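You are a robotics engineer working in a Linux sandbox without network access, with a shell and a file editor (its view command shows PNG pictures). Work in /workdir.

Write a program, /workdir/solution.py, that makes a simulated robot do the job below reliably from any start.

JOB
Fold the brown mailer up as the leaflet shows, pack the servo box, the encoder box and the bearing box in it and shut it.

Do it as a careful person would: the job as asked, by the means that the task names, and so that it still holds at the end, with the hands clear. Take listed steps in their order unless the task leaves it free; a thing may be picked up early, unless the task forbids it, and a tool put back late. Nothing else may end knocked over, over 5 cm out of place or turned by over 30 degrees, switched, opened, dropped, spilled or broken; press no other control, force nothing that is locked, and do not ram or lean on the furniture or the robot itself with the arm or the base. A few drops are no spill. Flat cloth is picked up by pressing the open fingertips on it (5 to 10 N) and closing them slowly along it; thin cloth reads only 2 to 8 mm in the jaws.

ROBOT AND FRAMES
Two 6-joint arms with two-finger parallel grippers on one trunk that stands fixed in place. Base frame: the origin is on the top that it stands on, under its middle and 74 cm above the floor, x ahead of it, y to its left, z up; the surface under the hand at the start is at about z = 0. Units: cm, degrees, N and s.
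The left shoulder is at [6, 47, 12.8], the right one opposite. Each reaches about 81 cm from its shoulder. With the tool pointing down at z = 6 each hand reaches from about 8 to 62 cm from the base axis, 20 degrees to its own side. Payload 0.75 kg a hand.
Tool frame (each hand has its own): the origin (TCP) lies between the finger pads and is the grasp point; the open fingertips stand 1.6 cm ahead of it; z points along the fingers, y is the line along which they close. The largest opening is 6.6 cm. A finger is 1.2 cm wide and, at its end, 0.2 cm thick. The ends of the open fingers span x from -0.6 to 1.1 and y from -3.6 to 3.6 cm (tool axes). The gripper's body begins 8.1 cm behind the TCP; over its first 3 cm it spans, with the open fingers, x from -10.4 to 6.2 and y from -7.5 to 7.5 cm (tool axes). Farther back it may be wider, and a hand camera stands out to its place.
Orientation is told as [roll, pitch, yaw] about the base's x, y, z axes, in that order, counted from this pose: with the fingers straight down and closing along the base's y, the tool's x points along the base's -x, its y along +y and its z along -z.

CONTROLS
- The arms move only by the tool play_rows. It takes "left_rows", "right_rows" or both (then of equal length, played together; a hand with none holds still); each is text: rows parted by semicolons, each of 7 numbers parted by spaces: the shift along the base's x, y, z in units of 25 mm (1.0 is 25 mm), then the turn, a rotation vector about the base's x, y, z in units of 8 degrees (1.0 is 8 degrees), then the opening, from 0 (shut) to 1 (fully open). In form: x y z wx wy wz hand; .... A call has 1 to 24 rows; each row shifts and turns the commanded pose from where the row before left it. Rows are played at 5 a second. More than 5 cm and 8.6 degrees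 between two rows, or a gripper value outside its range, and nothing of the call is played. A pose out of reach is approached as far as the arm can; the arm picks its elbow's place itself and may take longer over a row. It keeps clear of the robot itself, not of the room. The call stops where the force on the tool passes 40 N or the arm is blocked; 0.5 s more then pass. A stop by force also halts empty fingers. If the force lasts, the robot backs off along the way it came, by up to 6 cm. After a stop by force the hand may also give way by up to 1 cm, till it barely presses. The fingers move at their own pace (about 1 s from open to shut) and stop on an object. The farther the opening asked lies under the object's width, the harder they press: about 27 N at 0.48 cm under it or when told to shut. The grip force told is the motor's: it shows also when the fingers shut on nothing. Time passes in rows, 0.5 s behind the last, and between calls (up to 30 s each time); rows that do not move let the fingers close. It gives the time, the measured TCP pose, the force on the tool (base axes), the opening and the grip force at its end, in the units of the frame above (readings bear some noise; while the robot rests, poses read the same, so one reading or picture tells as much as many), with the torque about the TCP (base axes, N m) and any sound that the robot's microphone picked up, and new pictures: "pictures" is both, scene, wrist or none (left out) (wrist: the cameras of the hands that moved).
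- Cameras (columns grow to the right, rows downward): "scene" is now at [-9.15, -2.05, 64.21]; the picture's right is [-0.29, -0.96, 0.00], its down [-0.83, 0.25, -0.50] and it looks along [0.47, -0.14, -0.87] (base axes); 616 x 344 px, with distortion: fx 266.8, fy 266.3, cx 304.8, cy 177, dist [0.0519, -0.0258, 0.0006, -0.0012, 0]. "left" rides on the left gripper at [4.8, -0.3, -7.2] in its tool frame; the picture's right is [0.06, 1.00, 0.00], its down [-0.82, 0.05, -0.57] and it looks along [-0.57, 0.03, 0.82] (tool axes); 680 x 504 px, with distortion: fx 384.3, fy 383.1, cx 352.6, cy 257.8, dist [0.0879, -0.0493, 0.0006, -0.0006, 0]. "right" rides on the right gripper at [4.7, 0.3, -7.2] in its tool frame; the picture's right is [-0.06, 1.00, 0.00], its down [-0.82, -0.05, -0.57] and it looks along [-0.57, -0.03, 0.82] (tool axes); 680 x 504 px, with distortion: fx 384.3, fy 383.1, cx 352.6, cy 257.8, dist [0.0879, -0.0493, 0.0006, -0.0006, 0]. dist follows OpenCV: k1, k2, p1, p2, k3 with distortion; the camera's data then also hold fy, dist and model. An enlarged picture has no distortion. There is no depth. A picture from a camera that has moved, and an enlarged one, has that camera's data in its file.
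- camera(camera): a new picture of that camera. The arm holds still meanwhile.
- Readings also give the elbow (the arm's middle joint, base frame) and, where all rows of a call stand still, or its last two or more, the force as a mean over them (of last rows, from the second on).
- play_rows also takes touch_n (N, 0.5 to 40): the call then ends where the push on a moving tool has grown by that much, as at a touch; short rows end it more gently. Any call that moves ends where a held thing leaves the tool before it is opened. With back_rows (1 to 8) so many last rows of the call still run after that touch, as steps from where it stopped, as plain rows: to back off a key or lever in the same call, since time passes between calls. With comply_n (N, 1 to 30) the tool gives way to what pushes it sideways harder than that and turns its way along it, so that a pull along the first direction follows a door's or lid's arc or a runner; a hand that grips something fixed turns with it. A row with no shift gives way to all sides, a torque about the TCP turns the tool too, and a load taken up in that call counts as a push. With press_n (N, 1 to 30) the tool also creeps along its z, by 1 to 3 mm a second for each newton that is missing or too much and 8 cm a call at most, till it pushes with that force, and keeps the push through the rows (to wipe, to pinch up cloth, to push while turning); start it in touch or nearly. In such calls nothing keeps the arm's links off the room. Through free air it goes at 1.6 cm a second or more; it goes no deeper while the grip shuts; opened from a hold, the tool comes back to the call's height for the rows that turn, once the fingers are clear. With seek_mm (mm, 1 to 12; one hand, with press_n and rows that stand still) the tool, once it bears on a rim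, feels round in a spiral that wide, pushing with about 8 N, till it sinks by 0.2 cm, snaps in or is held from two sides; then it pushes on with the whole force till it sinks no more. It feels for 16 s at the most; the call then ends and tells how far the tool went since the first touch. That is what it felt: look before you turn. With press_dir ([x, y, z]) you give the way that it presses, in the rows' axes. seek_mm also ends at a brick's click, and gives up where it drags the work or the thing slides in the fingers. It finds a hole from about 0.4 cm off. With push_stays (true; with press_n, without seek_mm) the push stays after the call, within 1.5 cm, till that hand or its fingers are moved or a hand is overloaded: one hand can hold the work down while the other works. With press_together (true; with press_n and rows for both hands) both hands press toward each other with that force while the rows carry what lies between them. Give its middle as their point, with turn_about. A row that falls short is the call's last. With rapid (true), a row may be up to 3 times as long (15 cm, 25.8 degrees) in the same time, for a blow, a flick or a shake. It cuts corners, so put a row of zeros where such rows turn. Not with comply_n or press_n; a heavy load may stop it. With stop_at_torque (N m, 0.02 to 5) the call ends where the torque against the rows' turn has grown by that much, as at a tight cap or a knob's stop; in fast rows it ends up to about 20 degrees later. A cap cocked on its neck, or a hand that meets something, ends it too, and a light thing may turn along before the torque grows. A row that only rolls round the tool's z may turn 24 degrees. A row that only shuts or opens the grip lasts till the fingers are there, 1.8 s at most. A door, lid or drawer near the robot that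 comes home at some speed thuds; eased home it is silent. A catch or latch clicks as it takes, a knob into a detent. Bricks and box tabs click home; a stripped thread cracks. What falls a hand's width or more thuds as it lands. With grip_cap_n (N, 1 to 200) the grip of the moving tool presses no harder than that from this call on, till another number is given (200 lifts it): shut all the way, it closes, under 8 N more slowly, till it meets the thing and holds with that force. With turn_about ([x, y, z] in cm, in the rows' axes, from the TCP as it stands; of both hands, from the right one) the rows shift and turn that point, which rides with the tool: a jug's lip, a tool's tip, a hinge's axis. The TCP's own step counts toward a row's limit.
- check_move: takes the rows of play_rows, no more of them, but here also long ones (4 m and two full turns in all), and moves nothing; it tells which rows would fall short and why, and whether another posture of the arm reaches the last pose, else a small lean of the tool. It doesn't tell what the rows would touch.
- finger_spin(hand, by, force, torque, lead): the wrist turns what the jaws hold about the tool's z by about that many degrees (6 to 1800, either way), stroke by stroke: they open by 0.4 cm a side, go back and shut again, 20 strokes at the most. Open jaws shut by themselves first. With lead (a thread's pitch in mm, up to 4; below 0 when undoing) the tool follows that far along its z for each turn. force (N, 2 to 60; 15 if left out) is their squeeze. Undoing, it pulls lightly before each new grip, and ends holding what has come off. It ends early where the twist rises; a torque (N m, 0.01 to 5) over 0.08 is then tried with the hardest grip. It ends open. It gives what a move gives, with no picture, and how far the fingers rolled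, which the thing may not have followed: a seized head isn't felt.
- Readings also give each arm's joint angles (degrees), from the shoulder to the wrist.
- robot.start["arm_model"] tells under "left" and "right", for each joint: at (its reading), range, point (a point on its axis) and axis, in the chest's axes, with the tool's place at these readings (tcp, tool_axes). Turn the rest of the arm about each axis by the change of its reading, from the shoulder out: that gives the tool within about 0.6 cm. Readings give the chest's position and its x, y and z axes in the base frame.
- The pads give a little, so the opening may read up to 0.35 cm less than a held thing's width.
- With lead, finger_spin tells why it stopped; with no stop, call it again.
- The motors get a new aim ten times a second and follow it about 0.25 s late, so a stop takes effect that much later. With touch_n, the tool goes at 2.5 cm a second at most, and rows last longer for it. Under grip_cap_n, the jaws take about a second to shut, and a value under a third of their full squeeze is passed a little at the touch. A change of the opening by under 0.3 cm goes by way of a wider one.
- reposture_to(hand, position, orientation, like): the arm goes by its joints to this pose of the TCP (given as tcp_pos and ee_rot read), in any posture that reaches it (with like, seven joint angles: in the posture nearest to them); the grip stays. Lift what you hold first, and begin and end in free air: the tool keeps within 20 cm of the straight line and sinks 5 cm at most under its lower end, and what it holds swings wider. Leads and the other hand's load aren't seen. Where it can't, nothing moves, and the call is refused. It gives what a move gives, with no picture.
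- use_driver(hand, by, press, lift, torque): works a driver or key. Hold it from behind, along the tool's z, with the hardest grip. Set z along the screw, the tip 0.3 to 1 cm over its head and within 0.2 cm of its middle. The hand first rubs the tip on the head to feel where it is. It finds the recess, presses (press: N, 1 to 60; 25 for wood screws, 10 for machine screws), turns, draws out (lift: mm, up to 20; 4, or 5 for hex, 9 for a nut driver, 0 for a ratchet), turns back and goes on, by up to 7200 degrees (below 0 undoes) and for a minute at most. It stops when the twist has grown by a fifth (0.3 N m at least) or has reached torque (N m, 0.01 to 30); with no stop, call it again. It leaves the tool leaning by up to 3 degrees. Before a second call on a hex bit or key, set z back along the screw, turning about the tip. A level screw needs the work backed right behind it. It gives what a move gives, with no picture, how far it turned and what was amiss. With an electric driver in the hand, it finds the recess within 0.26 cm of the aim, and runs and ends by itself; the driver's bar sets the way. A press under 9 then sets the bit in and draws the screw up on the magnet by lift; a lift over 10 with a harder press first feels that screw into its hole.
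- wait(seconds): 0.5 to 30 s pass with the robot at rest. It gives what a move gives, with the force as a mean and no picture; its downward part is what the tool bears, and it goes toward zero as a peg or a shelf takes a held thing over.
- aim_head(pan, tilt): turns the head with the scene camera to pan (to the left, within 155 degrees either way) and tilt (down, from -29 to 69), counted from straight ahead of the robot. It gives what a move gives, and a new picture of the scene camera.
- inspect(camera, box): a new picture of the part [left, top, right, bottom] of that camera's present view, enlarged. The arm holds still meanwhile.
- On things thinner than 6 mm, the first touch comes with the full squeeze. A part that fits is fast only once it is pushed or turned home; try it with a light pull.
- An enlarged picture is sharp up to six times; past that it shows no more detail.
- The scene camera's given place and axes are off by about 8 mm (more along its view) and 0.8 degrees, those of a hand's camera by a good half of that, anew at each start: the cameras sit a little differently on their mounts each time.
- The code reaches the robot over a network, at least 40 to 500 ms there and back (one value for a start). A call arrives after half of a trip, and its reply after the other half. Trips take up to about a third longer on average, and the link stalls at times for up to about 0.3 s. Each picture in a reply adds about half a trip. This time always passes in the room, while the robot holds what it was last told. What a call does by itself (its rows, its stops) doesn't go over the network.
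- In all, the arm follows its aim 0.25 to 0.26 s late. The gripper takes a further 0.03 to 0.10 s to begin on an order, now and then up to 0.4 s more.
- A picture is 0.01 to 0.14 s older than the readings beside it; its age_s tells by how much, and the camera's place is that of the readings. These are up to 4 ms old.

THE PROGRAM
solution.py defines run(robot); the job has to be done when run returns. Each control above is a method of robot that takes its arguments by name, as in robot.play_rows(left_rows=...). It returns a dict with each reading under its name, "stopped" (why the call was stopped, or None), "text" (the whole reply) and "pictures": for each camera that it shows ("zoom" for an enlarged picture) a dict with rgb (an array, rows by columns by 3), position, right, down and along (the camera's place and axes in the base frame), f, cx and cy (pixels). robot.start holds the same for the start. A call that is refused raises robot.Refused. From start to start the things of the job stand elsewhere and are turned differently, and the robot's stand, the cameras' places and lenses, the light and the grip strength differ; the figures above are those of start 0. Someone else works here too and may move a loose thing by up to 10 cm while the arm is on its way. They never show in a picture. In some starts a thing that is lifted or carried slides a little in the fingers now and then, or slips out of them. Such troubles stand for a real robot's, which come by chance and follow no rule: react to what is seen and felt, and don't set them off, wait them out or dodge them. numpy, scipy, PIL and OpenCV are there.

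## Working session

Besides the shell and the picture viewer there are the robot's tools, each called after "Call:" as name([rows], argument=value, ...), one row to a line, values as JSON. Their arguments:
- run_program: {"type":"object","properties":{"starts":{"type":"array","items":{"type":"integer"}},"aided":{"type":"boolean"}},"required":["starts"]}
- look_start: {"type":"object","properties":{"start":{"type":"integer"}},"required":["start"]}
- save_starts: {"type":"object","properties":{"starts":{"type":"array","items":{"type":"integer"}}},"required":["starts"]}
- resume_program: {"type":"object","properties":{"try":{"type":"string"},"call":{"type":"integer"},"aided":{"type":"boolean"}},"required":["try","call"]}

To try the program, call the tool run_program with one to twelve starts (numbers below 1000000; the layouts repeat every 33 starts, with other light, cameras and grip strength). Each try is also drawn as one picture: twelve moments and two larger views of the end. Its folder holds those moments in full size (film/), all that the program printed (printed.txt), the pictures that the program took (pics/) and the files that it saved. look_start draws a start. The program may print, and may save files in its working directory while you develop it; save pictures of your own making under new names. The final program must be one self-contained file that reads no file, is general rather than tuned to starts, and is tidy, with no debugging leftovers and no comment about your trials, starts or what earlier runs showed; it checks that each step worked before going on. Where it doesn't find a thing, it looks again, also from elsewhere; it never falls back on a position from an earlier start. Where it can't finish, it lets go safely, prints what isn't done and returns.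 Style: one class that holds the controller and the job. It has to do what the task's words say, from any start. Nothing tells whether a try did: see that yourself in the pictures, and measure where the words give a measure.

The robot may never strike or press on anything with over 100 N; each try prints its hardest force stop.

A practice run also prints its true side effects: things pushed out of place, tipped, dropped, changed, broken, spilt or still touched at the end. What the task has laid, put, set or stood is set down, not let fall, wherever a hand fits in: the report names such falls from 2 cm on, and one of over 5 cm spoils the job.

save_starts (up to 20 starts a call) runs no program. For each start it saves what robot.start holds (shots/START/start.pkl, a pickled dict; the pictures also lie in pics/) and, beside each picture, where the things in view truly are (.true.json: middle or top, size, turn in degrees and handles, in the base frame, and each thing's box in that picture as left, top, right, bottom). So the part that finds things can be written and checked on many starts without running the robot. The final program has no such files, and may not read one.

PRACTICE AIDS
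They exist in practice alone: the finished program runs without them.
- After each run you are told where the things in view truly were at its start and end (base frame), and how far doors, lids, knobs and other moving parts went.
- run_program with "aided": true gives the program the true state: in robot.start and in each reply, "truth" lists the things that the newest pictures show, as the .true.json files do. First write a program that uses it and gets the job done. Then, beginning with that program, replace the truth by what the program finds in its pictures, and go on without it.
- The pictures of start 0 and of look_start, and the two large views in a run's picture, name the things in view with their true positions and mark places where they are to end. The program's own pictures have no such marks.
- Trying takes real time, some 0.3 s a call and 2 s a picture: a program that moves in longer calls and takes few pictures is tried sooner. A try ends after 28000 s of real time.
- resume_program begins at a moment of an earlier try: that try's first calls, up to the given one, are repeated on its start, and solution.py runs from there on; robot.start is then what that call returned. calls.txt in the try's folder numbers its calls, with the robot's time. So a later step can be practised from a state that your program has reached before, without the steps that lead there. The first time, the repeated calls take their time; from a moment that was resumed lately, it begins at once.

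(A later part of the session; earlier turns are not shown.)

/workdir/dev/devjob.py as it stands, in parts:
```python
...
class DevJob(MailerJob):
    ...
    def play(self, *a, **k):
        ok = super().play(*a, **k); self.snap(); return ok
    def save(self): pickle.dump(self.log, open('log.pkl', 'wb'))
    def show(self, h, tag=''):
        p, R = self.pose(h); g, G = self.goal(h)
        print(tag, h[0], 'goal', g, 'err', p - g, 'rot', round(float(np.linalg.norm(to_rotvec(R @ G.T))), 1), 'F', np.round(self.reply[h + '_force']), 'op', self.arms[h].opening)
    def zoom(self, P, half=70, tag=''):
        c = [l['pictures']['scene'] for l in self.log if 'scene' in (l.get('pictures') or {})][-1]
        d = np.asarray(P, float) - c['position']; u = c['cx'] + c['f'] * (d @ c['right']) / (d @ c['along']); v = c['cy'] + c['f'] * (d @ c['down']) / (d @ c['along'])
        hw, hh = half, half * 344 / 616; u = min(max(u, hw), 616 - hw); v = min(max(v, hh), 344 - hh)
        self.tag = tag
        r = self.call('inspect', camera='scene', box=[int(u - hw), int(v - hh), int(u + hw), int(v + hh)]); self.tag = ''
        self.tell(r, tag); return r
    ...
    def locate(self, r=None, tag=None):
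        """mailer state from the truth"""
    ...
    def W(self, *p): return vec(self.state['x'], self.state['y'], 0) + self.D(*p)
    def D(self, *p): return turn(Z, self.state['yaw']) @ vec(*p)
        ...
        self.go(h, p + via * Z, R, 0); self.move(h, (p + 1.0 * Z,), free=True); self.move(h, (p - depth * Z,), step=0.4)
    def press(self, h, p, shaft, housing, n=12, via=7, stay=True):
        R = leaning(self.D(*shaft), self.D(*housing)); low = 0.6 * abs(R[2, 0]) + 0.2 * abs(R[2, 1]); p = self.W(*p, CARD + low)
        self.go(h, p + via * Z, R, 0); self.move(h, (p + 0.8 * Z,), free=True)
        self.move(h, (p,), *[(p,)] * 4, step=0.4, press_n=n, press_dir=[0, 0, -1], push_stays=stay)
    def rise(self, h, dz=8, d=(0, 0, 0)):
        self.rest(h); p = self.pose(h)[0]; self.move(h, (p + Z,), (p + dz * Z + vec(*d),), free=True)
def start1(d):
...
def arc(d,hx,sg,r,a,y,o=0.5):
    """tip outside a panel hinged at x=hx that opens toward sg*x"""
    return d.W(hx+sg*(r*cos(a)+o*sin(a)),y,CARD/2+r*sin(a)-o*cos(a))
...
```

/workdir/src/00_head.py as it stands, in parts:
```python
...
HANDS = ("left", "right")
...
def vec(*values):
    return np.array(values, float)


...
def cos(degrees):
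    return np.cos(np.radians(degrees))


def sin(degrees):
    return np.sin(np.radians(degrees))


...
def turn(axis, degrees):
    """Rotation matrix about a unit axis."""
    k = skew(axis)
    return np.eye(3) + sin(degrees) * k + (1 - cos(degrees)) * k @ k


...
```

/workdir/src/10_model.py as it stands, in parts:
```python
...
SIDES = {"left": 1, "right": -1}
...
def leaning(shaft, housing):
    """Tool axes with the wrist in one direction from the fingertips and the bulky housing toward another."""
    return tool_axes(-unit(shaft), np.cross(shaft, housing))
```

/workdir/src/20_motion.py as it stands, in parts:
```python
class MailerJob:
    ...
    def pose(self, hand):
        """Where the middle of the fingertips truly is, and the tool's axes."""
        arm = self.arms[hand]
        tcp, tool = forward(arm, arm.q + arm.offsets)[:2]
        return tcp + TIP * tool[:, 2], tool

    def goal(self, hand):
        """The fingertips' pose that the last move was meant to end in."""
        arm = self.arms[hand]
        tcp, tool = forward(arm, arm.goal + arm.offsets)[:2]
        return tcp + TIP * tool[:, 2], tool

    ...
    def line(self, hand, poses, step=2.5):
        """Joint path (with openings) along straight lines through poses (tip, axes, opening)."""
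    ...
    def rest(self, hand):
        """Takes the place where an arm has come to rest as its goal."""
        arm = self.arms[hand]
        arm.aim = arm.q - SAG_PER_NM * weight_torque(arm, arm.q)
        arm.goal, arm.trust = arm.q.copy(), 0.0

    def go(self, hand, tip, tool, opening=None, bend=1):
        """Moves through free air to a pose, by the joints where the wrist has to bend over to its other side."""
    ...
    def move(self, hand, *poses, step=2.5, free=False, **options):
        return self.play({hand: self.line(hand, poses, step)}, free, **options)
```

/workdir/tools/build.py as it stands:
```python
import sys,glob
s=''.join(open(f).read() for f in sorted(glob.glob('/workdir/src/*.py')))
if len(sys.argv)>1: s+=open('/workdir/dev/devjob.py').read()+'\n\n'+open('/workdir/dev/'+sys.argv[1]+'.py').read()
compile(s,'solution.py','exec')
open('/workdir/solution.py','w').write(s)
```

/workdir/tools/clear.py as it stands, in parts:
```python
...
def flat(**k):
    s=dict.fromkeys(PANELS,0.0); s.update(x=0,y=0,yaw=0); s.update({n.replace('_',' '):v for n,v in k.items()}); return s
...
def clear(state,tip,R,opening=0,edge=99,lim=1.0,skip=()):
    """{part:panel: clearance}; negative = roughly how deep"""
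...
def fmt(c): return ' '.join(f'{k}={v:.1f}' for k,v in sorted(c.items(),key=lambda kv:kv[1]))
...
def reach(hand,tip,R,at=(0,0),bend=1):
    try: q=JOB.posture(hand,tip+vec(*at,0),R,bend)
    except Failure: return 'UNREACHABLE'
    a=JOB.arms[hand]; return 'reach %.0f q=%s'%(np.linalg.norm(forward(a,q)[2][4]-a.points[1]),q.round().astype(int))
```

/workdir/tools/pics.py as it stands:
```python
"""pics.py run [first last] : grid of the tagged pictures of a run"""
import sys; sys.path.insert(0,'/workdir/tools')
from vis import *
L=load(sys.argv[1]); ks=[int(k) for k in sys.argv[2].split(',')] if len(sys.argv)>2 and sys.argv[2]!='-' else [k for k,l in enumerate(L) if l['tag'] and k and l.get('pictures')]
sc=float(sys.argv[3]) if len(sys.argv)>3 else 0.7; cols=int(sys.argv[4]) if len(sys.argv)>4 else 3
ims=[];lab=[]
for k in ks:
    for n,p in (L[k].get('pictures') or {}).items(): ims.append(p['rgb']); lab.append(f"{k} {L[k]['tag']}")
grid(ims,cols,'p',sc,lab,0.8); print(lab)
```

Call:
resume_program(try="027_start1", call=24, aided=true)

```text
start 1: the program ran to its end; ended at 73 s after 19 calls; force stops 0; side effects: spares is still touched; spares right back ear is still touched; spares right inner is still touched; picture: runs/028_start1/film.png
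truly, at the start (base frame, cm): brown mailer middle [19.6, -4.1, 0.2], turned 90.0 degrees; servo box middle [28.1, -50.8, 0.9], turned 49.0 degrees; brown mailer inside top [19.2, -4.2, 0.3], turned 90.0 degrees; encoder box middle [31.8, 18.3, 0.8], turned 112.0 degrees; bearing box middle [1.8, 20.1, 0.8], turned 39.0 degrees; brown mailer right front ear middle [29.6, 9.4, 0.2], turned to -0.0 degrees (shut 90.0, open 0.0); brown mailer right outer wall middle [19.4, 10.4, 0.2], turned to -0.0 degrees (shut 90.0, open 0.0); brown mailer front wall middle [29.8, -4.1, 0.2], turned to 0.0 degrees (shut 90.0, open 0.0); brown mailer right wall top middle [19.4, 14.3, 0.2], turned to 0.0 degrees (shut 90.0, open 0.0); brown mailer left front ear middle [29.8, -17.6, 0.2], turned to -0.0 degrees (shut 90.0, open 0.0); brown mailer right inner wall middle [19.4, 18.3, 0.2], turned to 0.0 degrees (shut 90.0, open 0.0); brown mailer left inner wall middle [19.7, -26.6, 0.2], turned to 0.0 degrees (shut 90.0, open 0.0); brown mailer left wall top middle [19.7, -22.6, 0.2], turned to 0.0 degrees (shut 90.0, open 0.0); brown mailer left outer wall middle [19.7, -18.6, 0.2], turned to 0.0 degrees (shut 90.0, open 0.0); brown mailer right back ear middle [9.3, 9.3, 0.2], turned to 0.0 degrees (shut 90.0, open 0.0); brown mailer back wall middle [9.2, -4.2, 0.2], turned to -0.0 degrees (shut 90.0, open 0.0)
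truly, at the end (base frame, cm): brown mailer middle [38.9, -8.2, 0.2], turned 97.0 degrees; servo box middle [28.1, -50.8, 0.9], turned 49.0 degrees; brown mailer inside top [38.6, -8.3, 0.6], turned 97.0 degrees; encoder box middle [-1.6, 29.2, 0.8], turned 80.0 degrees; bearing box middle [1.8, 20.1, 0.8], turned 39.0 degrees; brown mailer right back ear middle [28.7, 3.5, 6.7], turned to 19.1 degrees (shut 90.0, open 0.0); brown mailer front wall middle [47.9, -6.7, -4.5], turned to 0.0 degrees (shut 90.0, open 0.0); brown mailer right front ear middle [46.0, 6.6, -3.5], turned to 0.0 degrees (shut 90.0, open 0.0); brown mailer right outer wall middle [37.0, 6.1, 1.2], turned to 0.0 degrees (shut 90.0, open 0.0); brown mailer right lid wing middle [19.2, 1.1, 10.2], turned to 0.0 degrees (shut 90.0, open 0.0); brown mailer right wall top middle [36.5, 10.1, 1.5], turned to -0.1 degrees (shut 90.0, open 0.0); brown mailer back wall middle [29.8, -9.7, 5.0], turned to -1.1 degrees (shut 90.0, open 0.0); brown mailer right inner wall middle [36.0, 13.9, 1.8], turned to 0.1 degrees (shut 90.0, open 0.0); brown mailer lid middle [20.8, -11.2, 9.3], turned to -1.2 degrees (shut 90.0, open 0.0); brown mailer left front ear middle [49.5, -20.1, -5.4], turned to 0.0 degrees (shut 90.0, open 0.0); brown mailer left outer wall middle [40.8, -22.6, -0.8], turned to 0.1 degrees (shut 90.0, open 0.0)
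truly, parts that move: brown mailer right front ear turns from 90 (shut) to 0 (open) degrees: -0 at the start, -0 to -0 on the way, 0 at the end; brown mailer right outer wall turns from 90 (shut) to 0 (open) degrees: -0 at the start, -0 to -0 on the way, 0 at the end; brown mailer front wall turns from 90 (shut) to 0 (open) degrees: 0 at the start, 0 to 0.1 on the way, 0 at the end; brown mailer right wall top turns from 90 (shut) to 0 (open) degrees: 0 at the start, -0.1 to 0 on the way, -0.1 at the end; brown mailer left front ear turns from 90 (shut) to 0 (open) degrees: -0 at the start, -0 to -0 on the way, 0 at the end; brown mailer right inner wall turns from 90 (shut) to 0 (open) degrees: 0 at the start, 0 to 0.1 on the way, 0.1 at the end; brown mailer left inner wall turns from 90 (shut) to 0 (open) degrees: 0 at the start, 0 to 0 on the way, 0 at the end; brown mailer left wall top turns from 90 (shut) to 0 (open) degrees: 0 at the start, 0 to 0 on the way, 0 at the end
 r goal [31.8  -4.87  0.47] err [ 0.25  0.32 -0.08] rot 1.3 F [-3. -2. 17.] op 0.0
time_s: 46.1
left_tcp_pos: [12.09, 28.78, 16.25]
left_ee_rot: [-0.1, -0.9, -101.0]
left_force: [-1.4, 3.1, 0.6]
left_mean force: [-1.18, 1.93, 0.14]
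left_torque: [-0.04, -0.06, 0.02]
left_opening: 6.6
left_grip_force: 0.2
left_joint angles: [71.0, -31.4, 0.0, 131.6, 0.5, 79.2, -30.2]
left_elbow: [2.
 r goal [34.9  -7.97  0.47] err [-0.37  1.43 -0.07] rot 3.9 F [-2.  9. 14.] op 0.0
 r goal [34.53 -6.53  3.41] err [ 0.21 -1.55 -1.94] rot 3.0 F [-1.  1. -7.] op 0.0
  #30 P2  ([36.6, -7.1, 0.2], 87.0, 0)
 l goal [25.58 12.    1.9 ] err [ 0.08  0.02 -0.1 ] rot 0.6 F [-8.  8.  6.] op 0.0
lever 4.0063411320832785
 r goal [42.42 -1.4  -0.53] err [0.16 0.1  0.5 ] rot 0.7 F [ 1. -2. 10.] op 0.0
  #39 tilt12 back=-4 lid=-2 ([36.8, -7.0, 0.5], 88.0, 9)
 r goal [42.16 -1.4  -1.33] err [0.46 0.19 1.04] rot 1.4 F [ 2. -3. 13.] op 0.0
  #41 tilt24 back=-8 lid=-5 ([36.9, -6.9, 0.7], 88.0, 14)
 l goal [25.83  1.48  1.9 ] err [ 0.22  0.04 -0.11] rot 0.3 F [-7. 14.  7.] op 0.0
  #43 in Lbackear=19 back=-1 lid=-1 ([38.9, -8.2, 0.2], 97.0, 28)
```

```bash
cd /workdir && python3 tools/pics.py 028 39,41,43 0.8 2
```

```text
['39 tilt12', '41 tilt24', '43 in']
```

View /workdir/view/p.png

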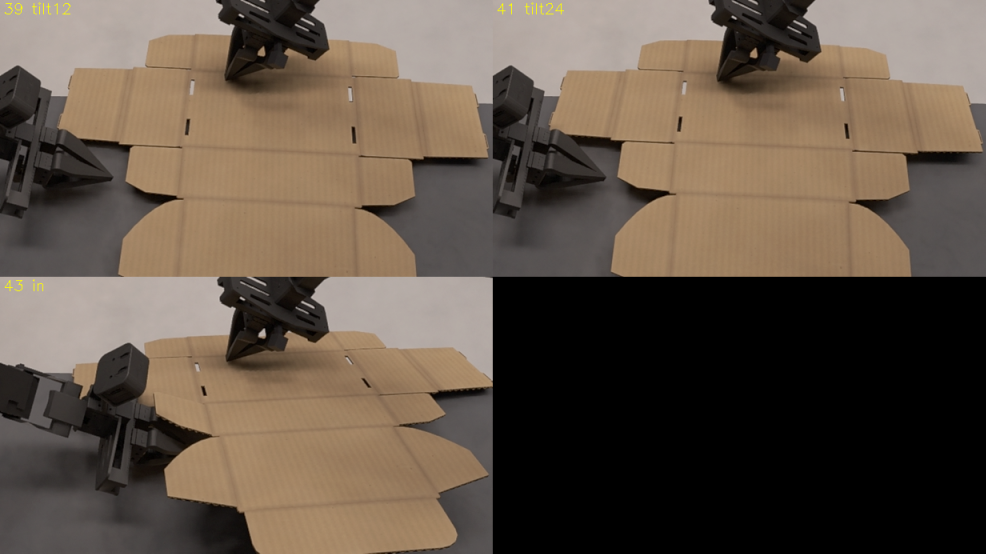

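```bash
cd /workdir && python3 - <<'E'
s=open('dev/devjob.py').read()
s=s.replace("self.rest(h); p = self.pose(h)[0]; self.move(h, (p + Z,)","p = self.goal(h)[0]; self.move(h, (p + Z,)")
s=s.replace('''    def rise(self''','''    def both(self, L, R, step=2.5, **o):
        """poses for both hands, kept in step pose by pose"""
        paths = {h: [] for h in HANDS}; keep = {h: (a.goal, a.asked) for h, a in self.arms.items()}
        for l, r in zip(L, R):
            n = max(len(self.line(h, [p], step)) for h, p in (('left', l), ('right', r)))
            for h, p in (('left', l), ('right', r)):
                a = self.arms[h]; end = self.line(h, [p], step)[-1]
                paths[h] += [(a.goal + (end[0] - a.goal) * k / n, end[1]) for k in range(1, n + 1)]; a.goal, a.asked = end
        for h, a in self.arms.items(): a.goal, a.asked = keep[h]
        return self.play(paths, **o)
    def rise(self''')
open('dev/devjob.py','w').write(s)
E
cat > dev/e15.py <<'E'
def backtip(d,th,y,r=5.9,o=0.6): return arc(d,-6.65,-1,r,th,y,o)
def run(robot):
    d = DevJob(robot,('028',41))
    try:
        EDGE=38.5; d.locate()
        p=d.goal('right')[0]
        d.move('right',(vec(41.7,p[1],-3.0),),step=0.3); d.show('right'); d.zoom((30,-5,3),100,'tilt')
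        RL=leaning(d.D(-.3,.87,.4),Z)
        d.move('left',(d.W(-14,18,2.2),RL),(d.W(-10.7,8.5,2.2),),step=1); d.show('left'); d.zoom((30,-5,3),100,'in')
        RL2=leaning(d.D(-.25,.92,.3),Z); R2=leaning(d.D(.45,-.5,.74),d.D(1,.2,0))
        d.both([(d.W(-10.9,8.5,2.7),),(d.W(-10.9-5,8.5,3.2),RL2)],[(vec(42.3,p[1],-1.2),),(vec(37.3,p[1],-0.8),)],step=0.5); d.zoom((27,-5,3),100,'back5'); d.show('right')
        d.move('right',*[(d.goal('right')[0],)]*5,press_n=12,press_dir=[0,0,-1],push_stays=True); d.show('right'); d.zoom((27,-5,3),100,'pressed')
    finally: d.save()
E
python3 tools/build.py e15 && python3 tools/dry.py 028 30
```

```text
(no output)
```

Call:
resume_program(try="028_start1", call=41, aided=true)

```text
start 1: the program ran to its end; ended at 81 s after 9 calls; force stops 1, the hardest at 40 N; side effects: spares on the floor; picture: runs/029_start1/film.png
truly, at the start (base frame, cm): brown mailer middle [19.6, -4.1, 0.2], turned 90.0 degrees; servo box middle [28.1, -50.8, 0.9], turned 49.0 degrees; brown mailer inside top [19.2, -4.2, 0.3], turned 90.0 degrees; encoder box middle [31.8, 18.3, 0.8], turned 112.0 degrees; bearing box middle [1.8, 20.1, 0.8], turned 39.0 degrees; brown mailer right front ear middle [29.6, 9.4, 0.2], turned to -0.0 degrees (shut 90.0, open 0.0); brown mailer right outer wall middle [19.4, 10.4, 0.2], turned to -0.0 degrees (shut 90.0, open 0.0); brown mailer front wall middle [29.8, -4.1, 0.2], turned to 0.0 degrees (shut 90.0, open 0.0); brown mailer right wall top middle [19.4, 14.3, 0.2], turned to 0.0 degrees (shut 90.0, open 0.0); brown mailer left front ear middle [29.8, -17.6, 0.2], turned to -0.0 degrees (shut 90.0, open 0.0); brown mailer right inner wall middle [19.4, 18.3, 0.2], turned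 to 0.0 degrees (shut 90.0, open 0.0); brown mailer left inner wall middle [19.7, -26.6, 0.2], turned to 0.0 degrees (shut 90.0, open 0.0); brown mailer left wall top middle [19.7, -22.6, 0.2], turned to 0.0 degrees (shut 90.0, open 0.0); brown mailer left outer wall middle [19.7, -18.6, 0.2], turned to 0.0 degrees (shut 90.0, open 0.0); brown mailer right back ear middle [9.3, 9.3, 0.2], turned to 0.0 degrees (shut 90.0, open 0.0); brown mailer back wall middle [9.2, -4.2, 0.2], turned to -0.0 degrees (shut 90.0, open 0.0)
truly, at the end (base frame, cm): brown mailer middle [67.5, 11.2, -73.4], turned 112.0 degrees; servo box middle [28.1, -50.8, 0.9], turned 49.0 degrees; encoder box middle [-1.6, 29.2, 0.8], turned 80.0 degrees; bearing box middle [1.8, 20.1, 0.8], turned 39.0 degrees
truly, parts that move: brown mailer right front ear turns from 90 (shut) to 0 (open) degrees: -0 at the start, -0.1 to -0 on the way, -0.1 at the end; brown mailer right outer wall turns from 90 (shut) to 0 (open) degrees: -0 at the start, -0 to 0.2 on the way, 0.2 at the end; brown mailer front wall turns from 90 (shut) to 0 (open) degrees: 0 at the start, -0.1 to 0.1 on the way, -0.1 at the end; brown mailer right wall top turns from 90 (shut) to 0 (open) degrees: 0 at the start, -0.1 to 0 on the way, -0.1 at the end; brown mailer left front ear turns from 90 (shut) to 0 (open) degrees: -0 at the start, -0 to -0 on the way, -0 at the end; brown mailer right inner wall turns from 90 (shut) to 0 (open) degrees: 0 at the start, 0 to 0 on the way, -0 at the end; brown mailer left inner wall turns from 90 (shut) to 0 (open) degrees: 0 at the start, 0 to 0 on the way, 0 at the end; brown mailer left wall top turns from 90 (shut) to 0 (open) degrees: 0 at the start, 0 to 0 on the way, 0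 at the end
 r goal [41.7 -1.4 -3. ] err [0.91 0.34 2.03] rot 2.5 F [ 5. -1. 18.] op 0.01
  #44 tilt back=-20 lid=-11 ([37.3, -6.8, 1.0], 89.0, 26)
 l goal [26.5   1.97  2.2 ] err [ 0.08  0.05 -0.22] rot 0.7 F [-4. 12.  6.] op 0.01
  #46 in back=-9 ([38.8, -6.9, 0.7], 89.0, 61)
STOP 47 stopped in row 15 (right hand): the force on the tool passed its limit at 40 N (the readings ar
  SOUND 47 heard thud, thud
  #48 back5  ([67.5, 11.2, -73.4], 112.0, 176)
 r goal [39.9  -1.68 -0.41] err [0. 0. 0.] rot 0.0 F [-4. -4. -1.] op 0.01
 r goal [39.9  -1.68 -0.41] err [ 0.34  0.26 -1.34] rot 1.3 F [3. 1. 7.] op 0.01
  #50 pressed  ([67.5, 11.2, -73.4], 112.0, 176)
```

```bash
cd /workdir && python3 tools/pics.py 029 - 0.7 3
```

```text
['44 tilt', '46 in', '48 back5', '50 pressed']
```

View /workdir/view/p.png

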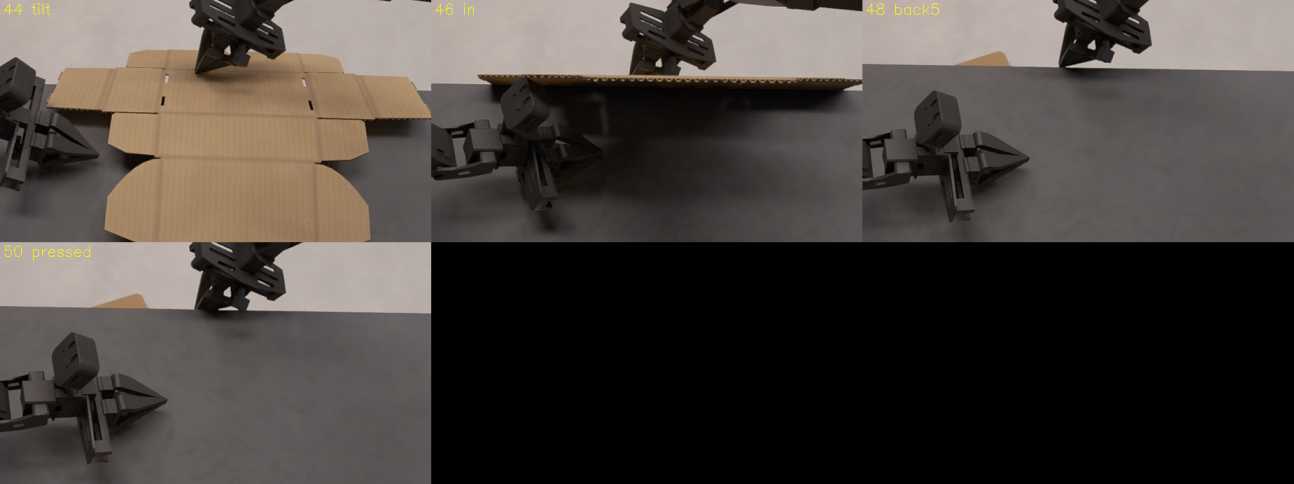

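```bash
cd /workdir
cat > /tmp/t2.py <<'E'
exec(open('/workdir/tools/clear.py').read())
at=(29,-8)
def fork(th,be,ga,y,op,r=5.9):
    er=vec(-cos(th),0,sin(th)); ni=vec(sin(th),0,cos(th))
    sh=cos(ga)*(cos(be)*Y+sin(be)*ni)+sin(ga)*er; R=leaning(sh,er); c=R[:,1]*np.sign(R[:,1]@ni)
    o=.15+max(0,(10.5-y)*np.tan(np.radians(be-5)))
    return vec(-6.65,y,.15)+r*er-o*ni+op/2*c,R
for th,be,ga,y,op in ((14,30,0,8.5,6.6),(30,18,0,8.5,6.6),(45,8,3,8.5,6.6),(60,0,8,8.5,5),(75,-5,12,8.5,4),(90,-8,12,8.5,4),(110,-15,12,8.5,3.5),(125,-22,12,8.5,3.5),(143,-28,12,8.5,3.5)):
    tip,R=fork(th,be,ga,y,op)
    print(th,reach('left',tip,R,at,-1),fmt(clear(flat(back=th,left_back_ear=max(0,be-5)),tip,R,op,edge=9.5,lim=1.5,skip=['back'])))
E
python3 /tmp/t2.py
```

```text
14 reach 32 q=[ 65  20 126 -54 -36 -44] fin-:LbackE=-0.1 fin-:table=0.4 fin-:Lwing=0.5 fin-:lid=0.6 rail:table=0.7 tip-:lid=0.8 tip-:Lwing=1.0 rail:LbackE=1.1 tip-:LbackE=1.1
30 reach 31 q=[ 60  24 129 -49 -55 -38] fin-:LbackE=-0.1 rail:table=0.1 fin-:lid=0.6 fin-:Lwing=0.6 tip-:lid=0.7 tip-:Lwing=0.9 tip-:LbackE=0.9 fin-:table=1.2 rail:LbackE=1.3
45 reach 30 q=[ 59  26 131 -39 -64 -31] fin-:LbackE=-0.1 rail:table=0.4 fin-:Lwing=0.4 fin-:lid=0.5 tip-:lid=0.6 tip-:Lwing=0.8 tip-:LbackE=0.8 rail:LbackE=1.4
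60 reach 29 q=[ 61  26 134 -28 -65 -21] fin-:LbackE=0.1 fin-:lid=0.4 fin-:Lwing=0.4 tip-:lid=0.5 tip-:Lwing=0.7 tip-:LbackE=0.8 rail:table=1.4 house:Lwing=1.5 cube:Linner=1.5 rail:LbackE=1.5
75 reach 29 q=[ 62  23 134 -24 -59  -6] fin-:LbackE=0.3 fin-:lid=0.3 fin-:Lwing=0.4 tip-:lid=0.5 house:Lwing=0.7 tip-:Lwing=0.7 tip-:LbackE=0.8 cube:LbackE=1.4
90 reach 30 q=[ 59  23 133 -27 -56  11] fin-:lid=0.4 fin-:LbackE=0.4 tip-:lid=0.5 fin-:Lwing=0.5 tip-:Lwing=0.7 house:Lwing=0.7 tip-:LbackE=0.8 cube:LbackE=1.5
110 reach 30 q=[ 58  23 131 -28 -50  33] fin-:lid=0.5 tip-:lid=0.6 fin-:Lwing=0.6 fin-:LbackE=0.6 tip-:Lwing=0.8 tip-:LbackE=0.9 house:Lwing=0.9
125 reach 31 q=[ 57  22 129 -31 -41  51] fin-:lid=0.6 tip-:lid=0.6 fin+:LbackE=0.7 fin-:Lwing=0.7 tip-:Lwing=0.8 fin-:LbackE=0.9 tip-:LbackE=1.0 house:Lwing=1.2 rail:Linner=1.3
143 reach 33 q=[ 54  22 124 -48 -34  82] fin+:LbackE=-0.1 rail:Linner=0.1 rail:table=0.4 tip+:floor=0.6 fin-:lid=0.7 tip-:lid=0.7 tip+:Louter=0.7 fin+:Louter=0.8 fin-:Lwing=0.8 tip-:Lwing=0.9 fin-:LbackE=1.1 fin+:table=1.1 tip-:LbackE=1.1 fin+:floor=1.2
```

```bash
cd /workdir && cat > dev/e16.py <<'E'
def fork(d,th,be,ga,y,op,r=5.9):
    er=vec(-cos(th),0,sin(th)); ni=vec(sin(th),0,cos(th))
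    sh=cos(ga)*(cos(be)*Y+sin(be)*ni)+sin(ga)*er; R=leaning(sh,er); c=R[:,1]*np.sign(R[:,1]@ni)
    o=.15+max(0,(10.5-y)*np.tan(np.radians(be-5)))
    return d.W(*(vec(-6.65,y,.15)+r*er-o*ni+op/2*c)),turn(Z,d.state['yaw'])@R,op
KEY=np.array(((14,31,0,6.6),(30,23,0,6.6),(45,13,4,6.6),(60,2,8,5),(75,-5,12,4),(90,-8,12,3.5),(110,-15,12,3),(125,-24,14,2.6),(145,-36,15,2.4)))
def forks(d,ths): return [fork(d,t,np.interp(t,KEY[:,0],KEY[:,1]),np.interp(t,KEY[:,0],KEY[:,2]),8.5,np.interp(t,KEY[:,0],KEY[:,3])) for t in ths]
def scoop(d,y,z):
    R=leaning(d.D(0,cos(31),sin(31)),d.D(-1,0,0)); c=R[:,1]*np.sign(R[2,1])
    return d.W(-11.6,y,z)+3.3*c,R,6.6
def run(robot):
    d = DevJob(robot,('028',30))
    try:
        EDGE=39.1; d.locate()
        d.go('left',*scoop(d,21,12),-1); d.move('left',scoop(d,19.5,3),free=True); d.move('left',scoop(d,18,0.7),step=1,free=True); d.show('left')
        R=leaning(d.D(.1,-.55,.83),d.D(1,.2,0)); p=d.W(5.6,2,0.45)
        d.go('right',p+8*Z,R,0); d.move('right',(p+Z,),free=True)
        lever=p[0]-EDGE; want=0.45-lever*np.tan(np.radians(11)); z=want-0.3
        for k in range(4):
            d.move('right',(vec(p[0],p[1],z),),step=0.3); miss=d.pose('right')[0][2]-want; print('z',z,miss)
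            if miss<0.1: break
            z-=min(0.6,1.5*miss)
        d.zoom((30,-5,3),100,'tilt')
        d.move('left',scoop(d,12.7,0.7),step=0.7); d.show('left'); d.zoom((30,-5,3),100,'in')
        d.move('right',(p+Z,),step=0.4); d.rise('right',3); d.locate(tag='level')
        d.press('right',(-3,3),(.1,-.55,.83),(1,.2,0),via=3,stay=False)
        v=vec(EDGE-9.6-d.state['x'],0,0)
        d.move('left',scoop(d,12.7,0.9))
        l,r=d.line('left',[(d.goal('left')[0]+v,)],0.5),d.line('right',[(d.goal('right')[0]+v,)],0.5)
        print(len(l),len(r))
        d.play({'left':l,'right':r},press_n=12,press_dir=[0,0,-1]); d.show('left'); d.show('right'); d.locate(tag='dragged')
    finally: d.save()
E
python3 tools/build.py e16 && python3 tools/dry.py 028 30
```

```text
   reposture left [  37.   -8.  133. -101.  -47.  -22.]
z -0.4714333248687873 -0.3001572234183089
15 15
```

```bash
cd /workdir && sed -i "s/d.play({'left':l,'right':r},press_n=12,press_dir=\[0,0,-1\])/d.play({'left':l,'right':r})/; s/via=3,stay=False)/n=15,via=3,stay=False)/" dev/e16.py && python3 tools/build.py e16
```

```text
(no output)
```

Call:
resume_program(try="028_start1", call=30, aided=true)

```text
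start 1: the program ran to its end; ended at 82 s after 22 calls; force stops 0; side effects: spares is still touched; spares right back ear is still touched; picture: runs/030_start1/film.png
truly, at the start (base frame, cm): brown mailer middle [19.6, -4.1, 0.2], turned 90.0 degrees; servo box middle [28.1, -50.8, 0.9], turned 49.0 degrees; brown mailer inside top [19.2, -4.2, 0.3], turned 90.0 degrees; encoder box middle [31.8, 18.3, 0.8], turned 112.0 degrees; bearing box middle [1.8, 20.1, 0.8], turned 39.0 degrees; brown mailer right front ear middle [29.6, 9.4, 0.2], turned to -0.0 degrees (shut 90.0, open 0.0); brown mailer right outer wall middle [19.4, 10.4, 0.2], turned to -0.0 degrees (shut 90.0, open 0.0); brown mailer front wall middle [29.8, -4.1, 0.2], turned to 0.0 degrees (shut 90.0, open 0.0); brown mailer right wall top middle [19.4, 14.3, 0.2], turned to 0.0 degrees (shut 90.0, open 0.0); brown mailer left front ear middle [29.8, -17.6, 0.2], turned to -0.0 degrees (shut 90.0, open 0.0); brown mailer right inner wall middle [19.4, 18.3, 0.2], turned to 0.0 degrees (shut 90.0, open 0.0); brown mailer left inner wall middle [19.7, -26.6, 0.2], turned to 0.0 degrees (shut 90.0, open 0.0); brown mailer left wall top middle [19.7, -22.6, 0.2], turned to 0.0 degrees (shut 90.0, open 0.0); brown mailer left outer wall middle [19.7, -18.6, 0.2], turned to 0.0 degrees (shut 90.0, open 0.0); brown mailer right back ear middle [9.3, 9.3, 0.2], turned to 0.0 degrees (shut 90.0, open 0.0); brown mailer back wall middle [9.2, -4.2, 0.2], turned to -0.0 degrees (shut 90.0, open 0.0)
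truly, at the end (base frame, cm): brown mailer middle [31.0, -6.1, 0.2], turned 96.0 degrees; servo box middle [28.1, -50.8, 0.9], turned 49.0 degrees; brown mailer inside top [30.6, -6.2, 0.3], turned 96.0 degrees; encoder box middle [-1.6, 29.2, 0.8], turned 80.0 degrees; bearing box middle [1.8, 20.1, 0.8], turned 39.0 degrees; brown mailer right back ear middle [19.5, 6.1, 1.2], turned to 20.1 degrees (shut 90.0, open 0.0); brown mailer back wall middle [20.7, -7.2, 0.2], turned to 0.2 degrees (shut 90.0, open 0.0); brown mailer right lid wing middle [9.3, 4.2, 0.2], turned to 0.0 degrees (shut 90.0, open 0.0); brown mailer right outer wall middle [29.5, 8.3, 0.2], turned to 0.0 degrees (shut 90.0, open 0.0); brown mailer right wall top middle [29.1, 12.2, 0.2], turned to 0.0 degrees (shut 90.0, open 0.0); brown mailer front wall middle [41.2, -5.1, 0.2], turned to 0.1 degrees (shut 90.0, open 0.0); brown mailer right inner wall middle [28.7, 16.2, 0.2], turned to -0.0 degrees (shut 90.0, open 0.0); brown mailer lid middle [10.6, -8.2, 0.2], turned to -0.1 degrees (shut 90.0, open 0.0); brown mailer left outer wall middle [32.4, -20.6, 0.2], turned to 0.0 degrees (shut 90.0, open 0.0); brown mailer left back ear middle [22.2, -20.6, 0.2], turned to 0.0 degrees (shut 90.0, open 0.0); brown mailer right front ear middle [39.7, 8.3, 0.2], turned to 0.0 degrees (shut 90.0, open 0.0)
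truly, parts that move: brown mailer right front ear turns from 90 (shut) to 0 (open) degrees: -0 at the start, -0 to -0 on the way, 0 at the end; brown mailer right outer wall turns from 90 (shut) to 0 (open) degrees: -0 at the start, -0 to -0 on the way, 0 at the end; brown mailer front wall turns from 90 (shut) to 0 (open) degrees: 0 at the start, 0 to 0.1 on the way, 0.1 at the end; brown mailer right wall top turns from 90 (shut) to 0 (open) degrees: 0 at the start, 0 to 0 on the way, 0 at the end; brown mailer left front ear turns from 90 (shut) to 0 (open) degrees: -0 at the start, -0 to -0 on the way, 0 at the end; brown mailer right inner wall turns from 90 (shut) to 0 (open) degrees: 0 at the start, 0 to 0 on the way, -0 at the end; brown mailer left inner wall turns from 90 (shut) to 0 (open) degrees: 0 at the start, 0 to 0 on the way, 0 at the end; brown mailer left wall top turns from 90 (shut) to 0 (open) degrees: 0 at the start, 0 to 0 on the way, 0 at the end
 l goal [25.87  9.79  3.53] err [ 0.05  0.06 -0.07] rot 0.3 F [-7. 10.  4.] op 6.6
z -0.4714333248687873 0.15725790149745328
z -0.7073201771149672 -0.007910193588216263
  #41 tilt back=-7 lid=-4 ([36.8, -6.9, 0.6], 88.0, 12)
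 l goal [25.59  4.49  3.53] err [ 0.11  0.06 -0.19] rot 0.5 F [-7. 11.  5.] op 6.6
  #43 in Lbackear=4 back=-7 lid=-5 ([36.9, -6.9, 0.6], 88.0, 13)
  #46 level Lbackear=8 Router=2 back=-2 lid=-2 ([36.9, -7.0, 0.8], 87.0, 4)
15 15
 l goal [18.49  4.59  3.73] err [ 0.1   0.01 -0.19] rot 0.1 F [  8. -11. -11.] op 6.6
 r goal [26.66 -3.85  0.42] err [0.71 0.34 0.05] rot 2.5 F [12.  6.  7.] op 0.0
  #52 dragged Lbackear=20 ([31.0, -6.2, 0.2], 96.0, 0)
```

```bash
cd /workdir && python3 tools/pics.py 030 - 0.7 2
```

```text
['41 tilt', '43 in', '46 level', '52 dragged']
```

View /workdir/view/p.png

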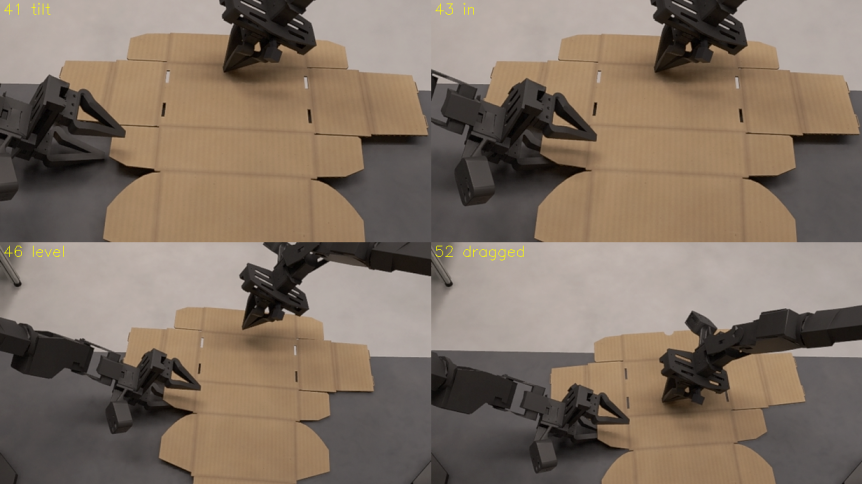

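```bash
cd /workdir && python3 - <<'E'
s=open('dev/e16.py').read()
s=s[:s.index('def run')]+'''def run(robot):
    d = DevJob(robot,('030',52))
    try:
        d.rise('right',5); d.locate()
        d.move('left',scoop(d,12.5,0.8),step=0.7)
        d.press('right',(5.3,5.5),(.5,-.5,.7),(1,.5,0),n=15,via=3); d.locate(tag='held')
        d.move('left',*forks(d,[14]),step=0.7); d.zoom((25,-5,3),110,'14')
        d.move('left',*forks(d,range(20,61,5)),step=1); d.zoom((25,-5,3),110,'60'); d.show('left')
        d.move('left',*forks(d,range(65,101,5)),step=1); d.zoom((25,-5,3),110,'100'); d.show('left')
        d.move('left',*forks(d,range(105,131,5)),step=1); d.zoom((25,-5,3),110,'130'); d.show('left'); d.show('right')
    finally: d.save()
'''
open('dev/e17.py','w').write(s)
E
python3 tools/build.py e17 && python3 tools/dry.py 030 52
```

```text
  WARN right reach 56 q5min 44 jump 8 [41. 50. 56. 48. 85. -6.] [37. -1.  6.]
  WARN right reach 56 q5min 83 jump 2 [41. 52. 57. 48. 83. -7.] [37. -1.  4.]
  WARN right reach 56 q5min 83 jump 0 [41. 53. 57. 48. 83. -8.] [37. -1.  3.]
```

Call:
resume_program(try="030_start1", call=52, aided=true)

```text
start 1: the program ran to its end; ended at 103 s after 15 calls; force stops 0; side effects: spares is still touched; spares front is still touched; spares back is still touched; picture: runs/031_start1/film.png
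truly, at the start (base frame, cm): brown mailer middle [19.6, -4.1, 0.2], turned 90.0 degrees; servo box middle [28.1, -50.8, 0.9], turned 49.0 degrees; brown mailer inside top [19.2, -4.2, 0.3], turned 90.0 degrees; encoder box middle [31.8, 18.3, 0.8], turned 112.0 degrees; bearing box middle [1.8, 20.1, 0.8], turned 39.0 degrees; brown mailer right front ear middle [29.6, 9.4, 0.2], turned to -0.0 degrees (shut 90.0, open 0.0); brown mailer right outer wall middle [19.4, 10.4, 0.2], turned to -0.0 degrees (shut 90.0, open 0.0); brown mailer front wall middle [29.8, -4.1, 0.2], turned to 0.0 degrees (shut 90.0, open 0.0); brown mailer right wall top middle [19.4, 14.3, 0.2], turned to 0.0 degrees (shut 90.0, open 0.0); brown mailer left front ear middle [29.8, -17.6, 0.2], turned to -0.0 degrees (shut 90.0, open 0.0); brown mailer right inner wall middle [19.4, 18.3, 0.2], turned to 0.0 degrees (shut 90.0, open 0.0); brown mailer left inner wall middle [19.7, -26.6, 0.2], turned to 0.0 degrees (shut 90.0, open 0.0); brown mailer left wall top middle [19.7, -22.6, 0.2], turned to 0.0 degrees (shut 90.0, open 0.0); brown mailer left outer wall middle [19.7, -18.6, 0.2], turned to 0.0 degrees (shut 90.0, open 0.0); brown mailer right back ear middle [9.3, 9.3, 0.2], turned to 0.0 degrees (shut 90.0, open 0.0); brown mailer back wall middle [9.2, -4.2, 0.2], turned to -0.0 degrees (shut 90.0, open 0.0)
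truly, at the end (base frame, cm): brown mailer middle [31.0, -7.8, 0.5], turned 103.0 degrees; servo box middle [28.1, -50.8, 0.9], turned 49.0 degrees; encoder box middle [-1.6, 29.2, 0.8], turned 80.0 degrees; bearing box middle [1.8, 20.1, 0.8], turned 39.0 degrees; brown mailer right back ear middle [23.1, 4.2, 4.0], turned to 2.8 degrees (shut 90.0, open 0.0); brown mailer front wall middle [41.0, -5.5, 0.1], turned to 3.3 degrees (shut 90.0, open 0.0); brown mailer right outer wall middle [27.7, 6.3, 0.5], turned to 0.1 degrees (shut 90.0, open 0.0); brown mailer right front ear middle [37.8, 7.6, 0.2], turned to 0.1 degrees (shut 90.0, open 0.0); brown mailer right lid wing middle [25.0, 3.6, 14.0], turned to -1.4 degrees (shut 90.0, open 0.0); brown mailer right wall top middle [26.8, 10.2, 0.5], turned to 0.8 degrees (shut 90.0, open 0.0); brown mailer back wall middle [26.1, -9.0, 4.2], turned to 113.0 degrees (shut 90.0, open 0.0); brown mailer right inner wall middle [25.9, 14.0, 0.6], turned to 0.6 degrees (shut 90.0, open 0.0); brown mailer lid middle [27.9, -8.6, 13.9], turned to -24.5 degrees (shut 90.0, open 0.0); brown mailer left front ear middle [43.9, -18.7, 0.2], turned to 0.5 degrees (shut 90.0, open 0.0); brown mailer tuck flap middle [28.1, -8.5, 23.7], turned to -1.3 degrees (shut 90.0, open 0.0); brown mailer left outer wall middle [34.2, -22.0, 0.5], turned to -0.0 degrees (shut 90.0, open 0.0)
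truly, parts that move: brown mailer right front ear turns from 90 (shut) to 0 (open) degrees: -0 at the start, -0 to 0.1 on the way, 0.1 at the end; brown mailer right outer wall turns from 90 (shut) to 0 (open) degrees: -0 at the start, -0.2 to 1.3 on the way, 0.1 at the end; brown mailer front wall turns from 90 (shut) to 0 (open) degrees: 0 at the start, 0 to 8.3 on the way, 3.3 at the end; brown mailer right wall top turns from 90 (shut) to 0 (open) degrees: 0 at the start, -2.9 to 0.8 on the way, 0.8 at the end; brown mailer left front ear turns from 90 (shut) to 0 (open) degrees: -0 at the start, -0 to 0.5 on the way, 0.5 at the end; brown mailer right inner wall turns from 90 (shut) to 0 (open) degrees: 0 at the start, 0 to 2.6 on the way, 0.6 at the end; brown mailer left inner wall turns from 90 (shut) to 0 (open) degrees: 0 at the start, 0 to 0 on the way, 0 at the end; brown mailer left wall top turns from 90 (shut) to 0 (open) degrees: 0 at the start, 0 to 0 on the way, 0 at the end
  #59 held Lbackear=18 ([29.9, -7.4, 0.2], 98.0, 0)
  #61 14 Lbackear=28 Louter=1 front=3 lid=-1 ([30.4, -7.6, 0.5], 101.0, 3)
  #63 60 Lbackear=14 Linner=3 Llidwing=-2 Lwalltop=-3 Router=1 back=26 front=8 lid=-49 ([30.6, -7.7, 1.2], 101.0, 9)
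 l goal [21.24 -0.12  6.43] err [-1.13 -0.25 -0.35] rot 3.8 F [ 1. -8.  6.] op 5.28
  #65 100 Lbackear=12 Linner=1 Llidwing=-2 Louter=1 Lwalltop=-2 back=88 front=5 lid=-27 ([31.0, -7.8, 0.7], 103.0, 5)
 l goal [24.51  0.75  5.71] err [-0.66 -0.21 -0.06] rot 1.1 F [ -8.   6. -11.] op 3.34
STOP 66 stopped in row 12 (left hand): the held thing left the tool; the commanded pose is now the meas
  #67 130 Lbackear=3 Linner=1 Llidwing=-1 Lwalltop=1 back=113 front=3 lid=-24 tuckflap=-1 ([31.0, -7.8, 0.5], 103.0, 3)
 l goal [25.19  0.56  4.75] err [0. 0. 0.] rot 0.0 F [-0. -6.  2.] op 2.56
 r goal [35.71  0.29  0.4 ] err [0. 0. 0.] rot 0.0 F [-0. -3. 17.] op 0.0
```

```bash
cd /workdir && python3 tools/pics.py 031 - 0.7 3
```

```text
['59 held', '61 14', '63 60', '65 100', '67 130']
```

View /workdir/view/p.png

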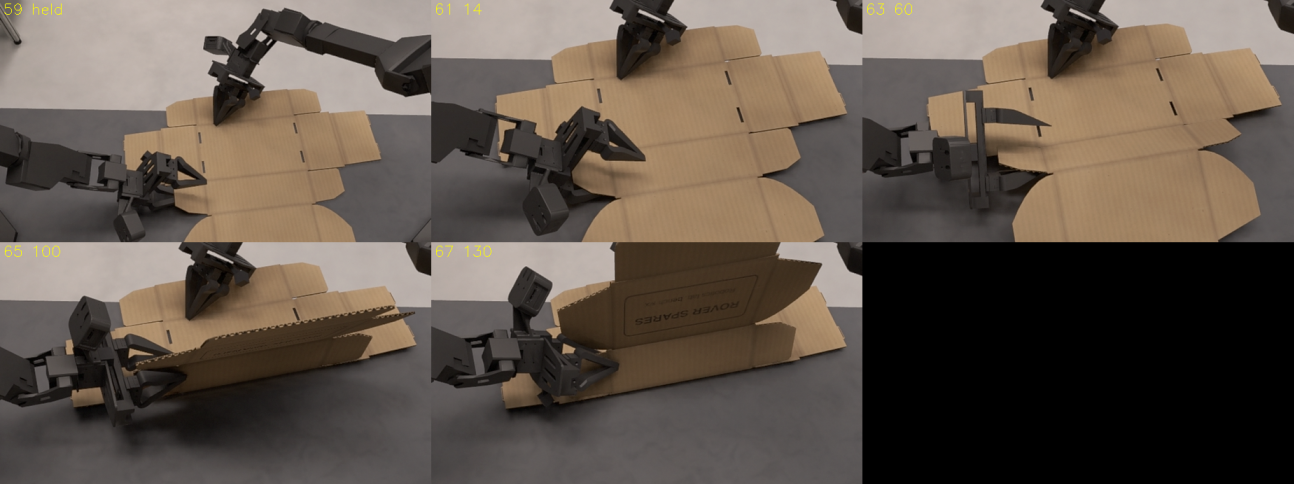

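```bash
cd /workdir
python3 - <<'E'
s=open('/workdir/dev/devjob.py').read()
s=s.replace("def press(self, h, p, shaft, housing, n=12, via=7, stay=True):","def press(self, h, p, shaft, housing, n=12, via=7, stay=True, op=0):").replace("self.go(h, p + via * Z, R, 0); self.move(h, (p + 0.8 * Z,), free=True)","self.go(h, p + via * Z, R, op); self.move(h, (p + 0.8 * Z,), free=True)")
s=s.replace('''    def both(self''','''    def drag(self, h, x, y, yaw=0, at=(-1.5, 0), via=4, lean=0.35):
        sg = SIDES[h]; self.press(h, at, (0, sg * lean, 1), (0, -sg, 0), 12, via, False, 6.0)
        tip, R = self.goal(h); T = turn(Z, yaw - self.state['yaw']); to = vec(x, y, 0) + T @ (tip - self.W(0, 0, 0))
        self.move(h, (to, T @ R), step=0.5, press_n=12, press_dir=[0, 0, -1]); self.move(h, (to,), (to,), (to,), (to,), press_n=1, press_dir=[0, 0, -1]); self.show(h)
        self.rise(h, 5); self.locate(tag='dragged')
    def both(self''')
open('/workdir/dev/devjob.py','w').write(s)
s=open('/workdir/dev/e16.py').read()
s=s[:s.index('def run')].replace("(60,2,8,5),(75,-5,12,4),(90,-8,12,3.5),(110,-15,12,3),","(60,2,8,6.6),(75,-3,12,6.6),(90,-5,14,6.6),(110,-15,16,6.6),")+'''def run(robot):
    d = DevJob(robot,('028',30))
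    try:
        EDGE=39.1; d.locate(); d.rest('right'); d.rise('right',4)
        d.drag('right',EDGE-5,-16,at=(-2.5,0))
        d.go('left',*scoop(d,21,12),-1); d.move('left',scoop(d,19.5,3),free=True); d.move('left',scoop(d,18,0.7),step=1,free=True)
        R=leaning(d.D(.3,-.45,.83),d.D(1,.2,0)); p=d.W(9,2,0.45)
        d.go('right',p+8*Z,R,0); d.move('right',(p+Z,),free=True)
        lever=p[0]-EDGE; want=0.45-lever*np.tan(np.radians(11)); z=want-0.2
        for k in range(4):
            d.move('right',(vec(p[0],p[1],z),),step=0.3); miss=d.pose('right')[0][2]-want; print('z',z,miss)
            if miss<0.1: break
            z-=min(0.6,1.5*miss)
        d.zoom((28,-15,3),110,'tilt')
        d.move('left',scoop(d,12.5,0.7),step=0.7)
        d.move('right',(p+Z,),step=0.4); d.rise('right',3)
        d.press('right',(0,4),(.55,-.45,.7),(1,.5,0),n=20,via=3); d.locate(tag='held')
        d.move('left',*forks(d,[14]),step=0.7); d.zoom((28,-15,3),110,'14')
        d.move('left',*forks(d,range(20,61,5)),step=1); d.zoom((28,-15,3),110,'60'); d.show('left')
        d.move('left',*forks(d,range(65,106,5)),step=1); d.zoom((28,-15,3),110,'105'); d.show('left')
    finally: d.save()
'''
open('/workdir/dev/e18.py','w').write(s)
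E
python3 tools/build.py e18 && python3 tools/dry.py 028 30
```

```text
   reposture left [  37.   -8.  133. -101.  -47.  -22.]
  WARN right reach 57 q5min 49 jump 6 [33. 45. 51. 37. 83. 18.] [46. -6. 11.]
  WARN right reach 57 q5min 75 jump 3 [33. 49. 57. 38. 75. 12.] [47. -6.  4.]
  WARN right reach 56 q5min 72 jump 0 [33. 51. 58. 38. 72. 10.] [47. -6.  1.]
z -1.0314206449795977 -0.20005786040992213
  WARN right reach 56 q5min 73 jump 0 [33. 49. 57. 38. 75. 12.] [47. -6.  4.]
  WARN right reach 56 q5min 76 jump 2 [33. 47. 55. 37. 78. 15.] [46. -6.  7.]
  WARN right reach 56 q5min 79 jump 5 [37. 46. 64. 48. 82. -4.] [38. -4.  6.]
```

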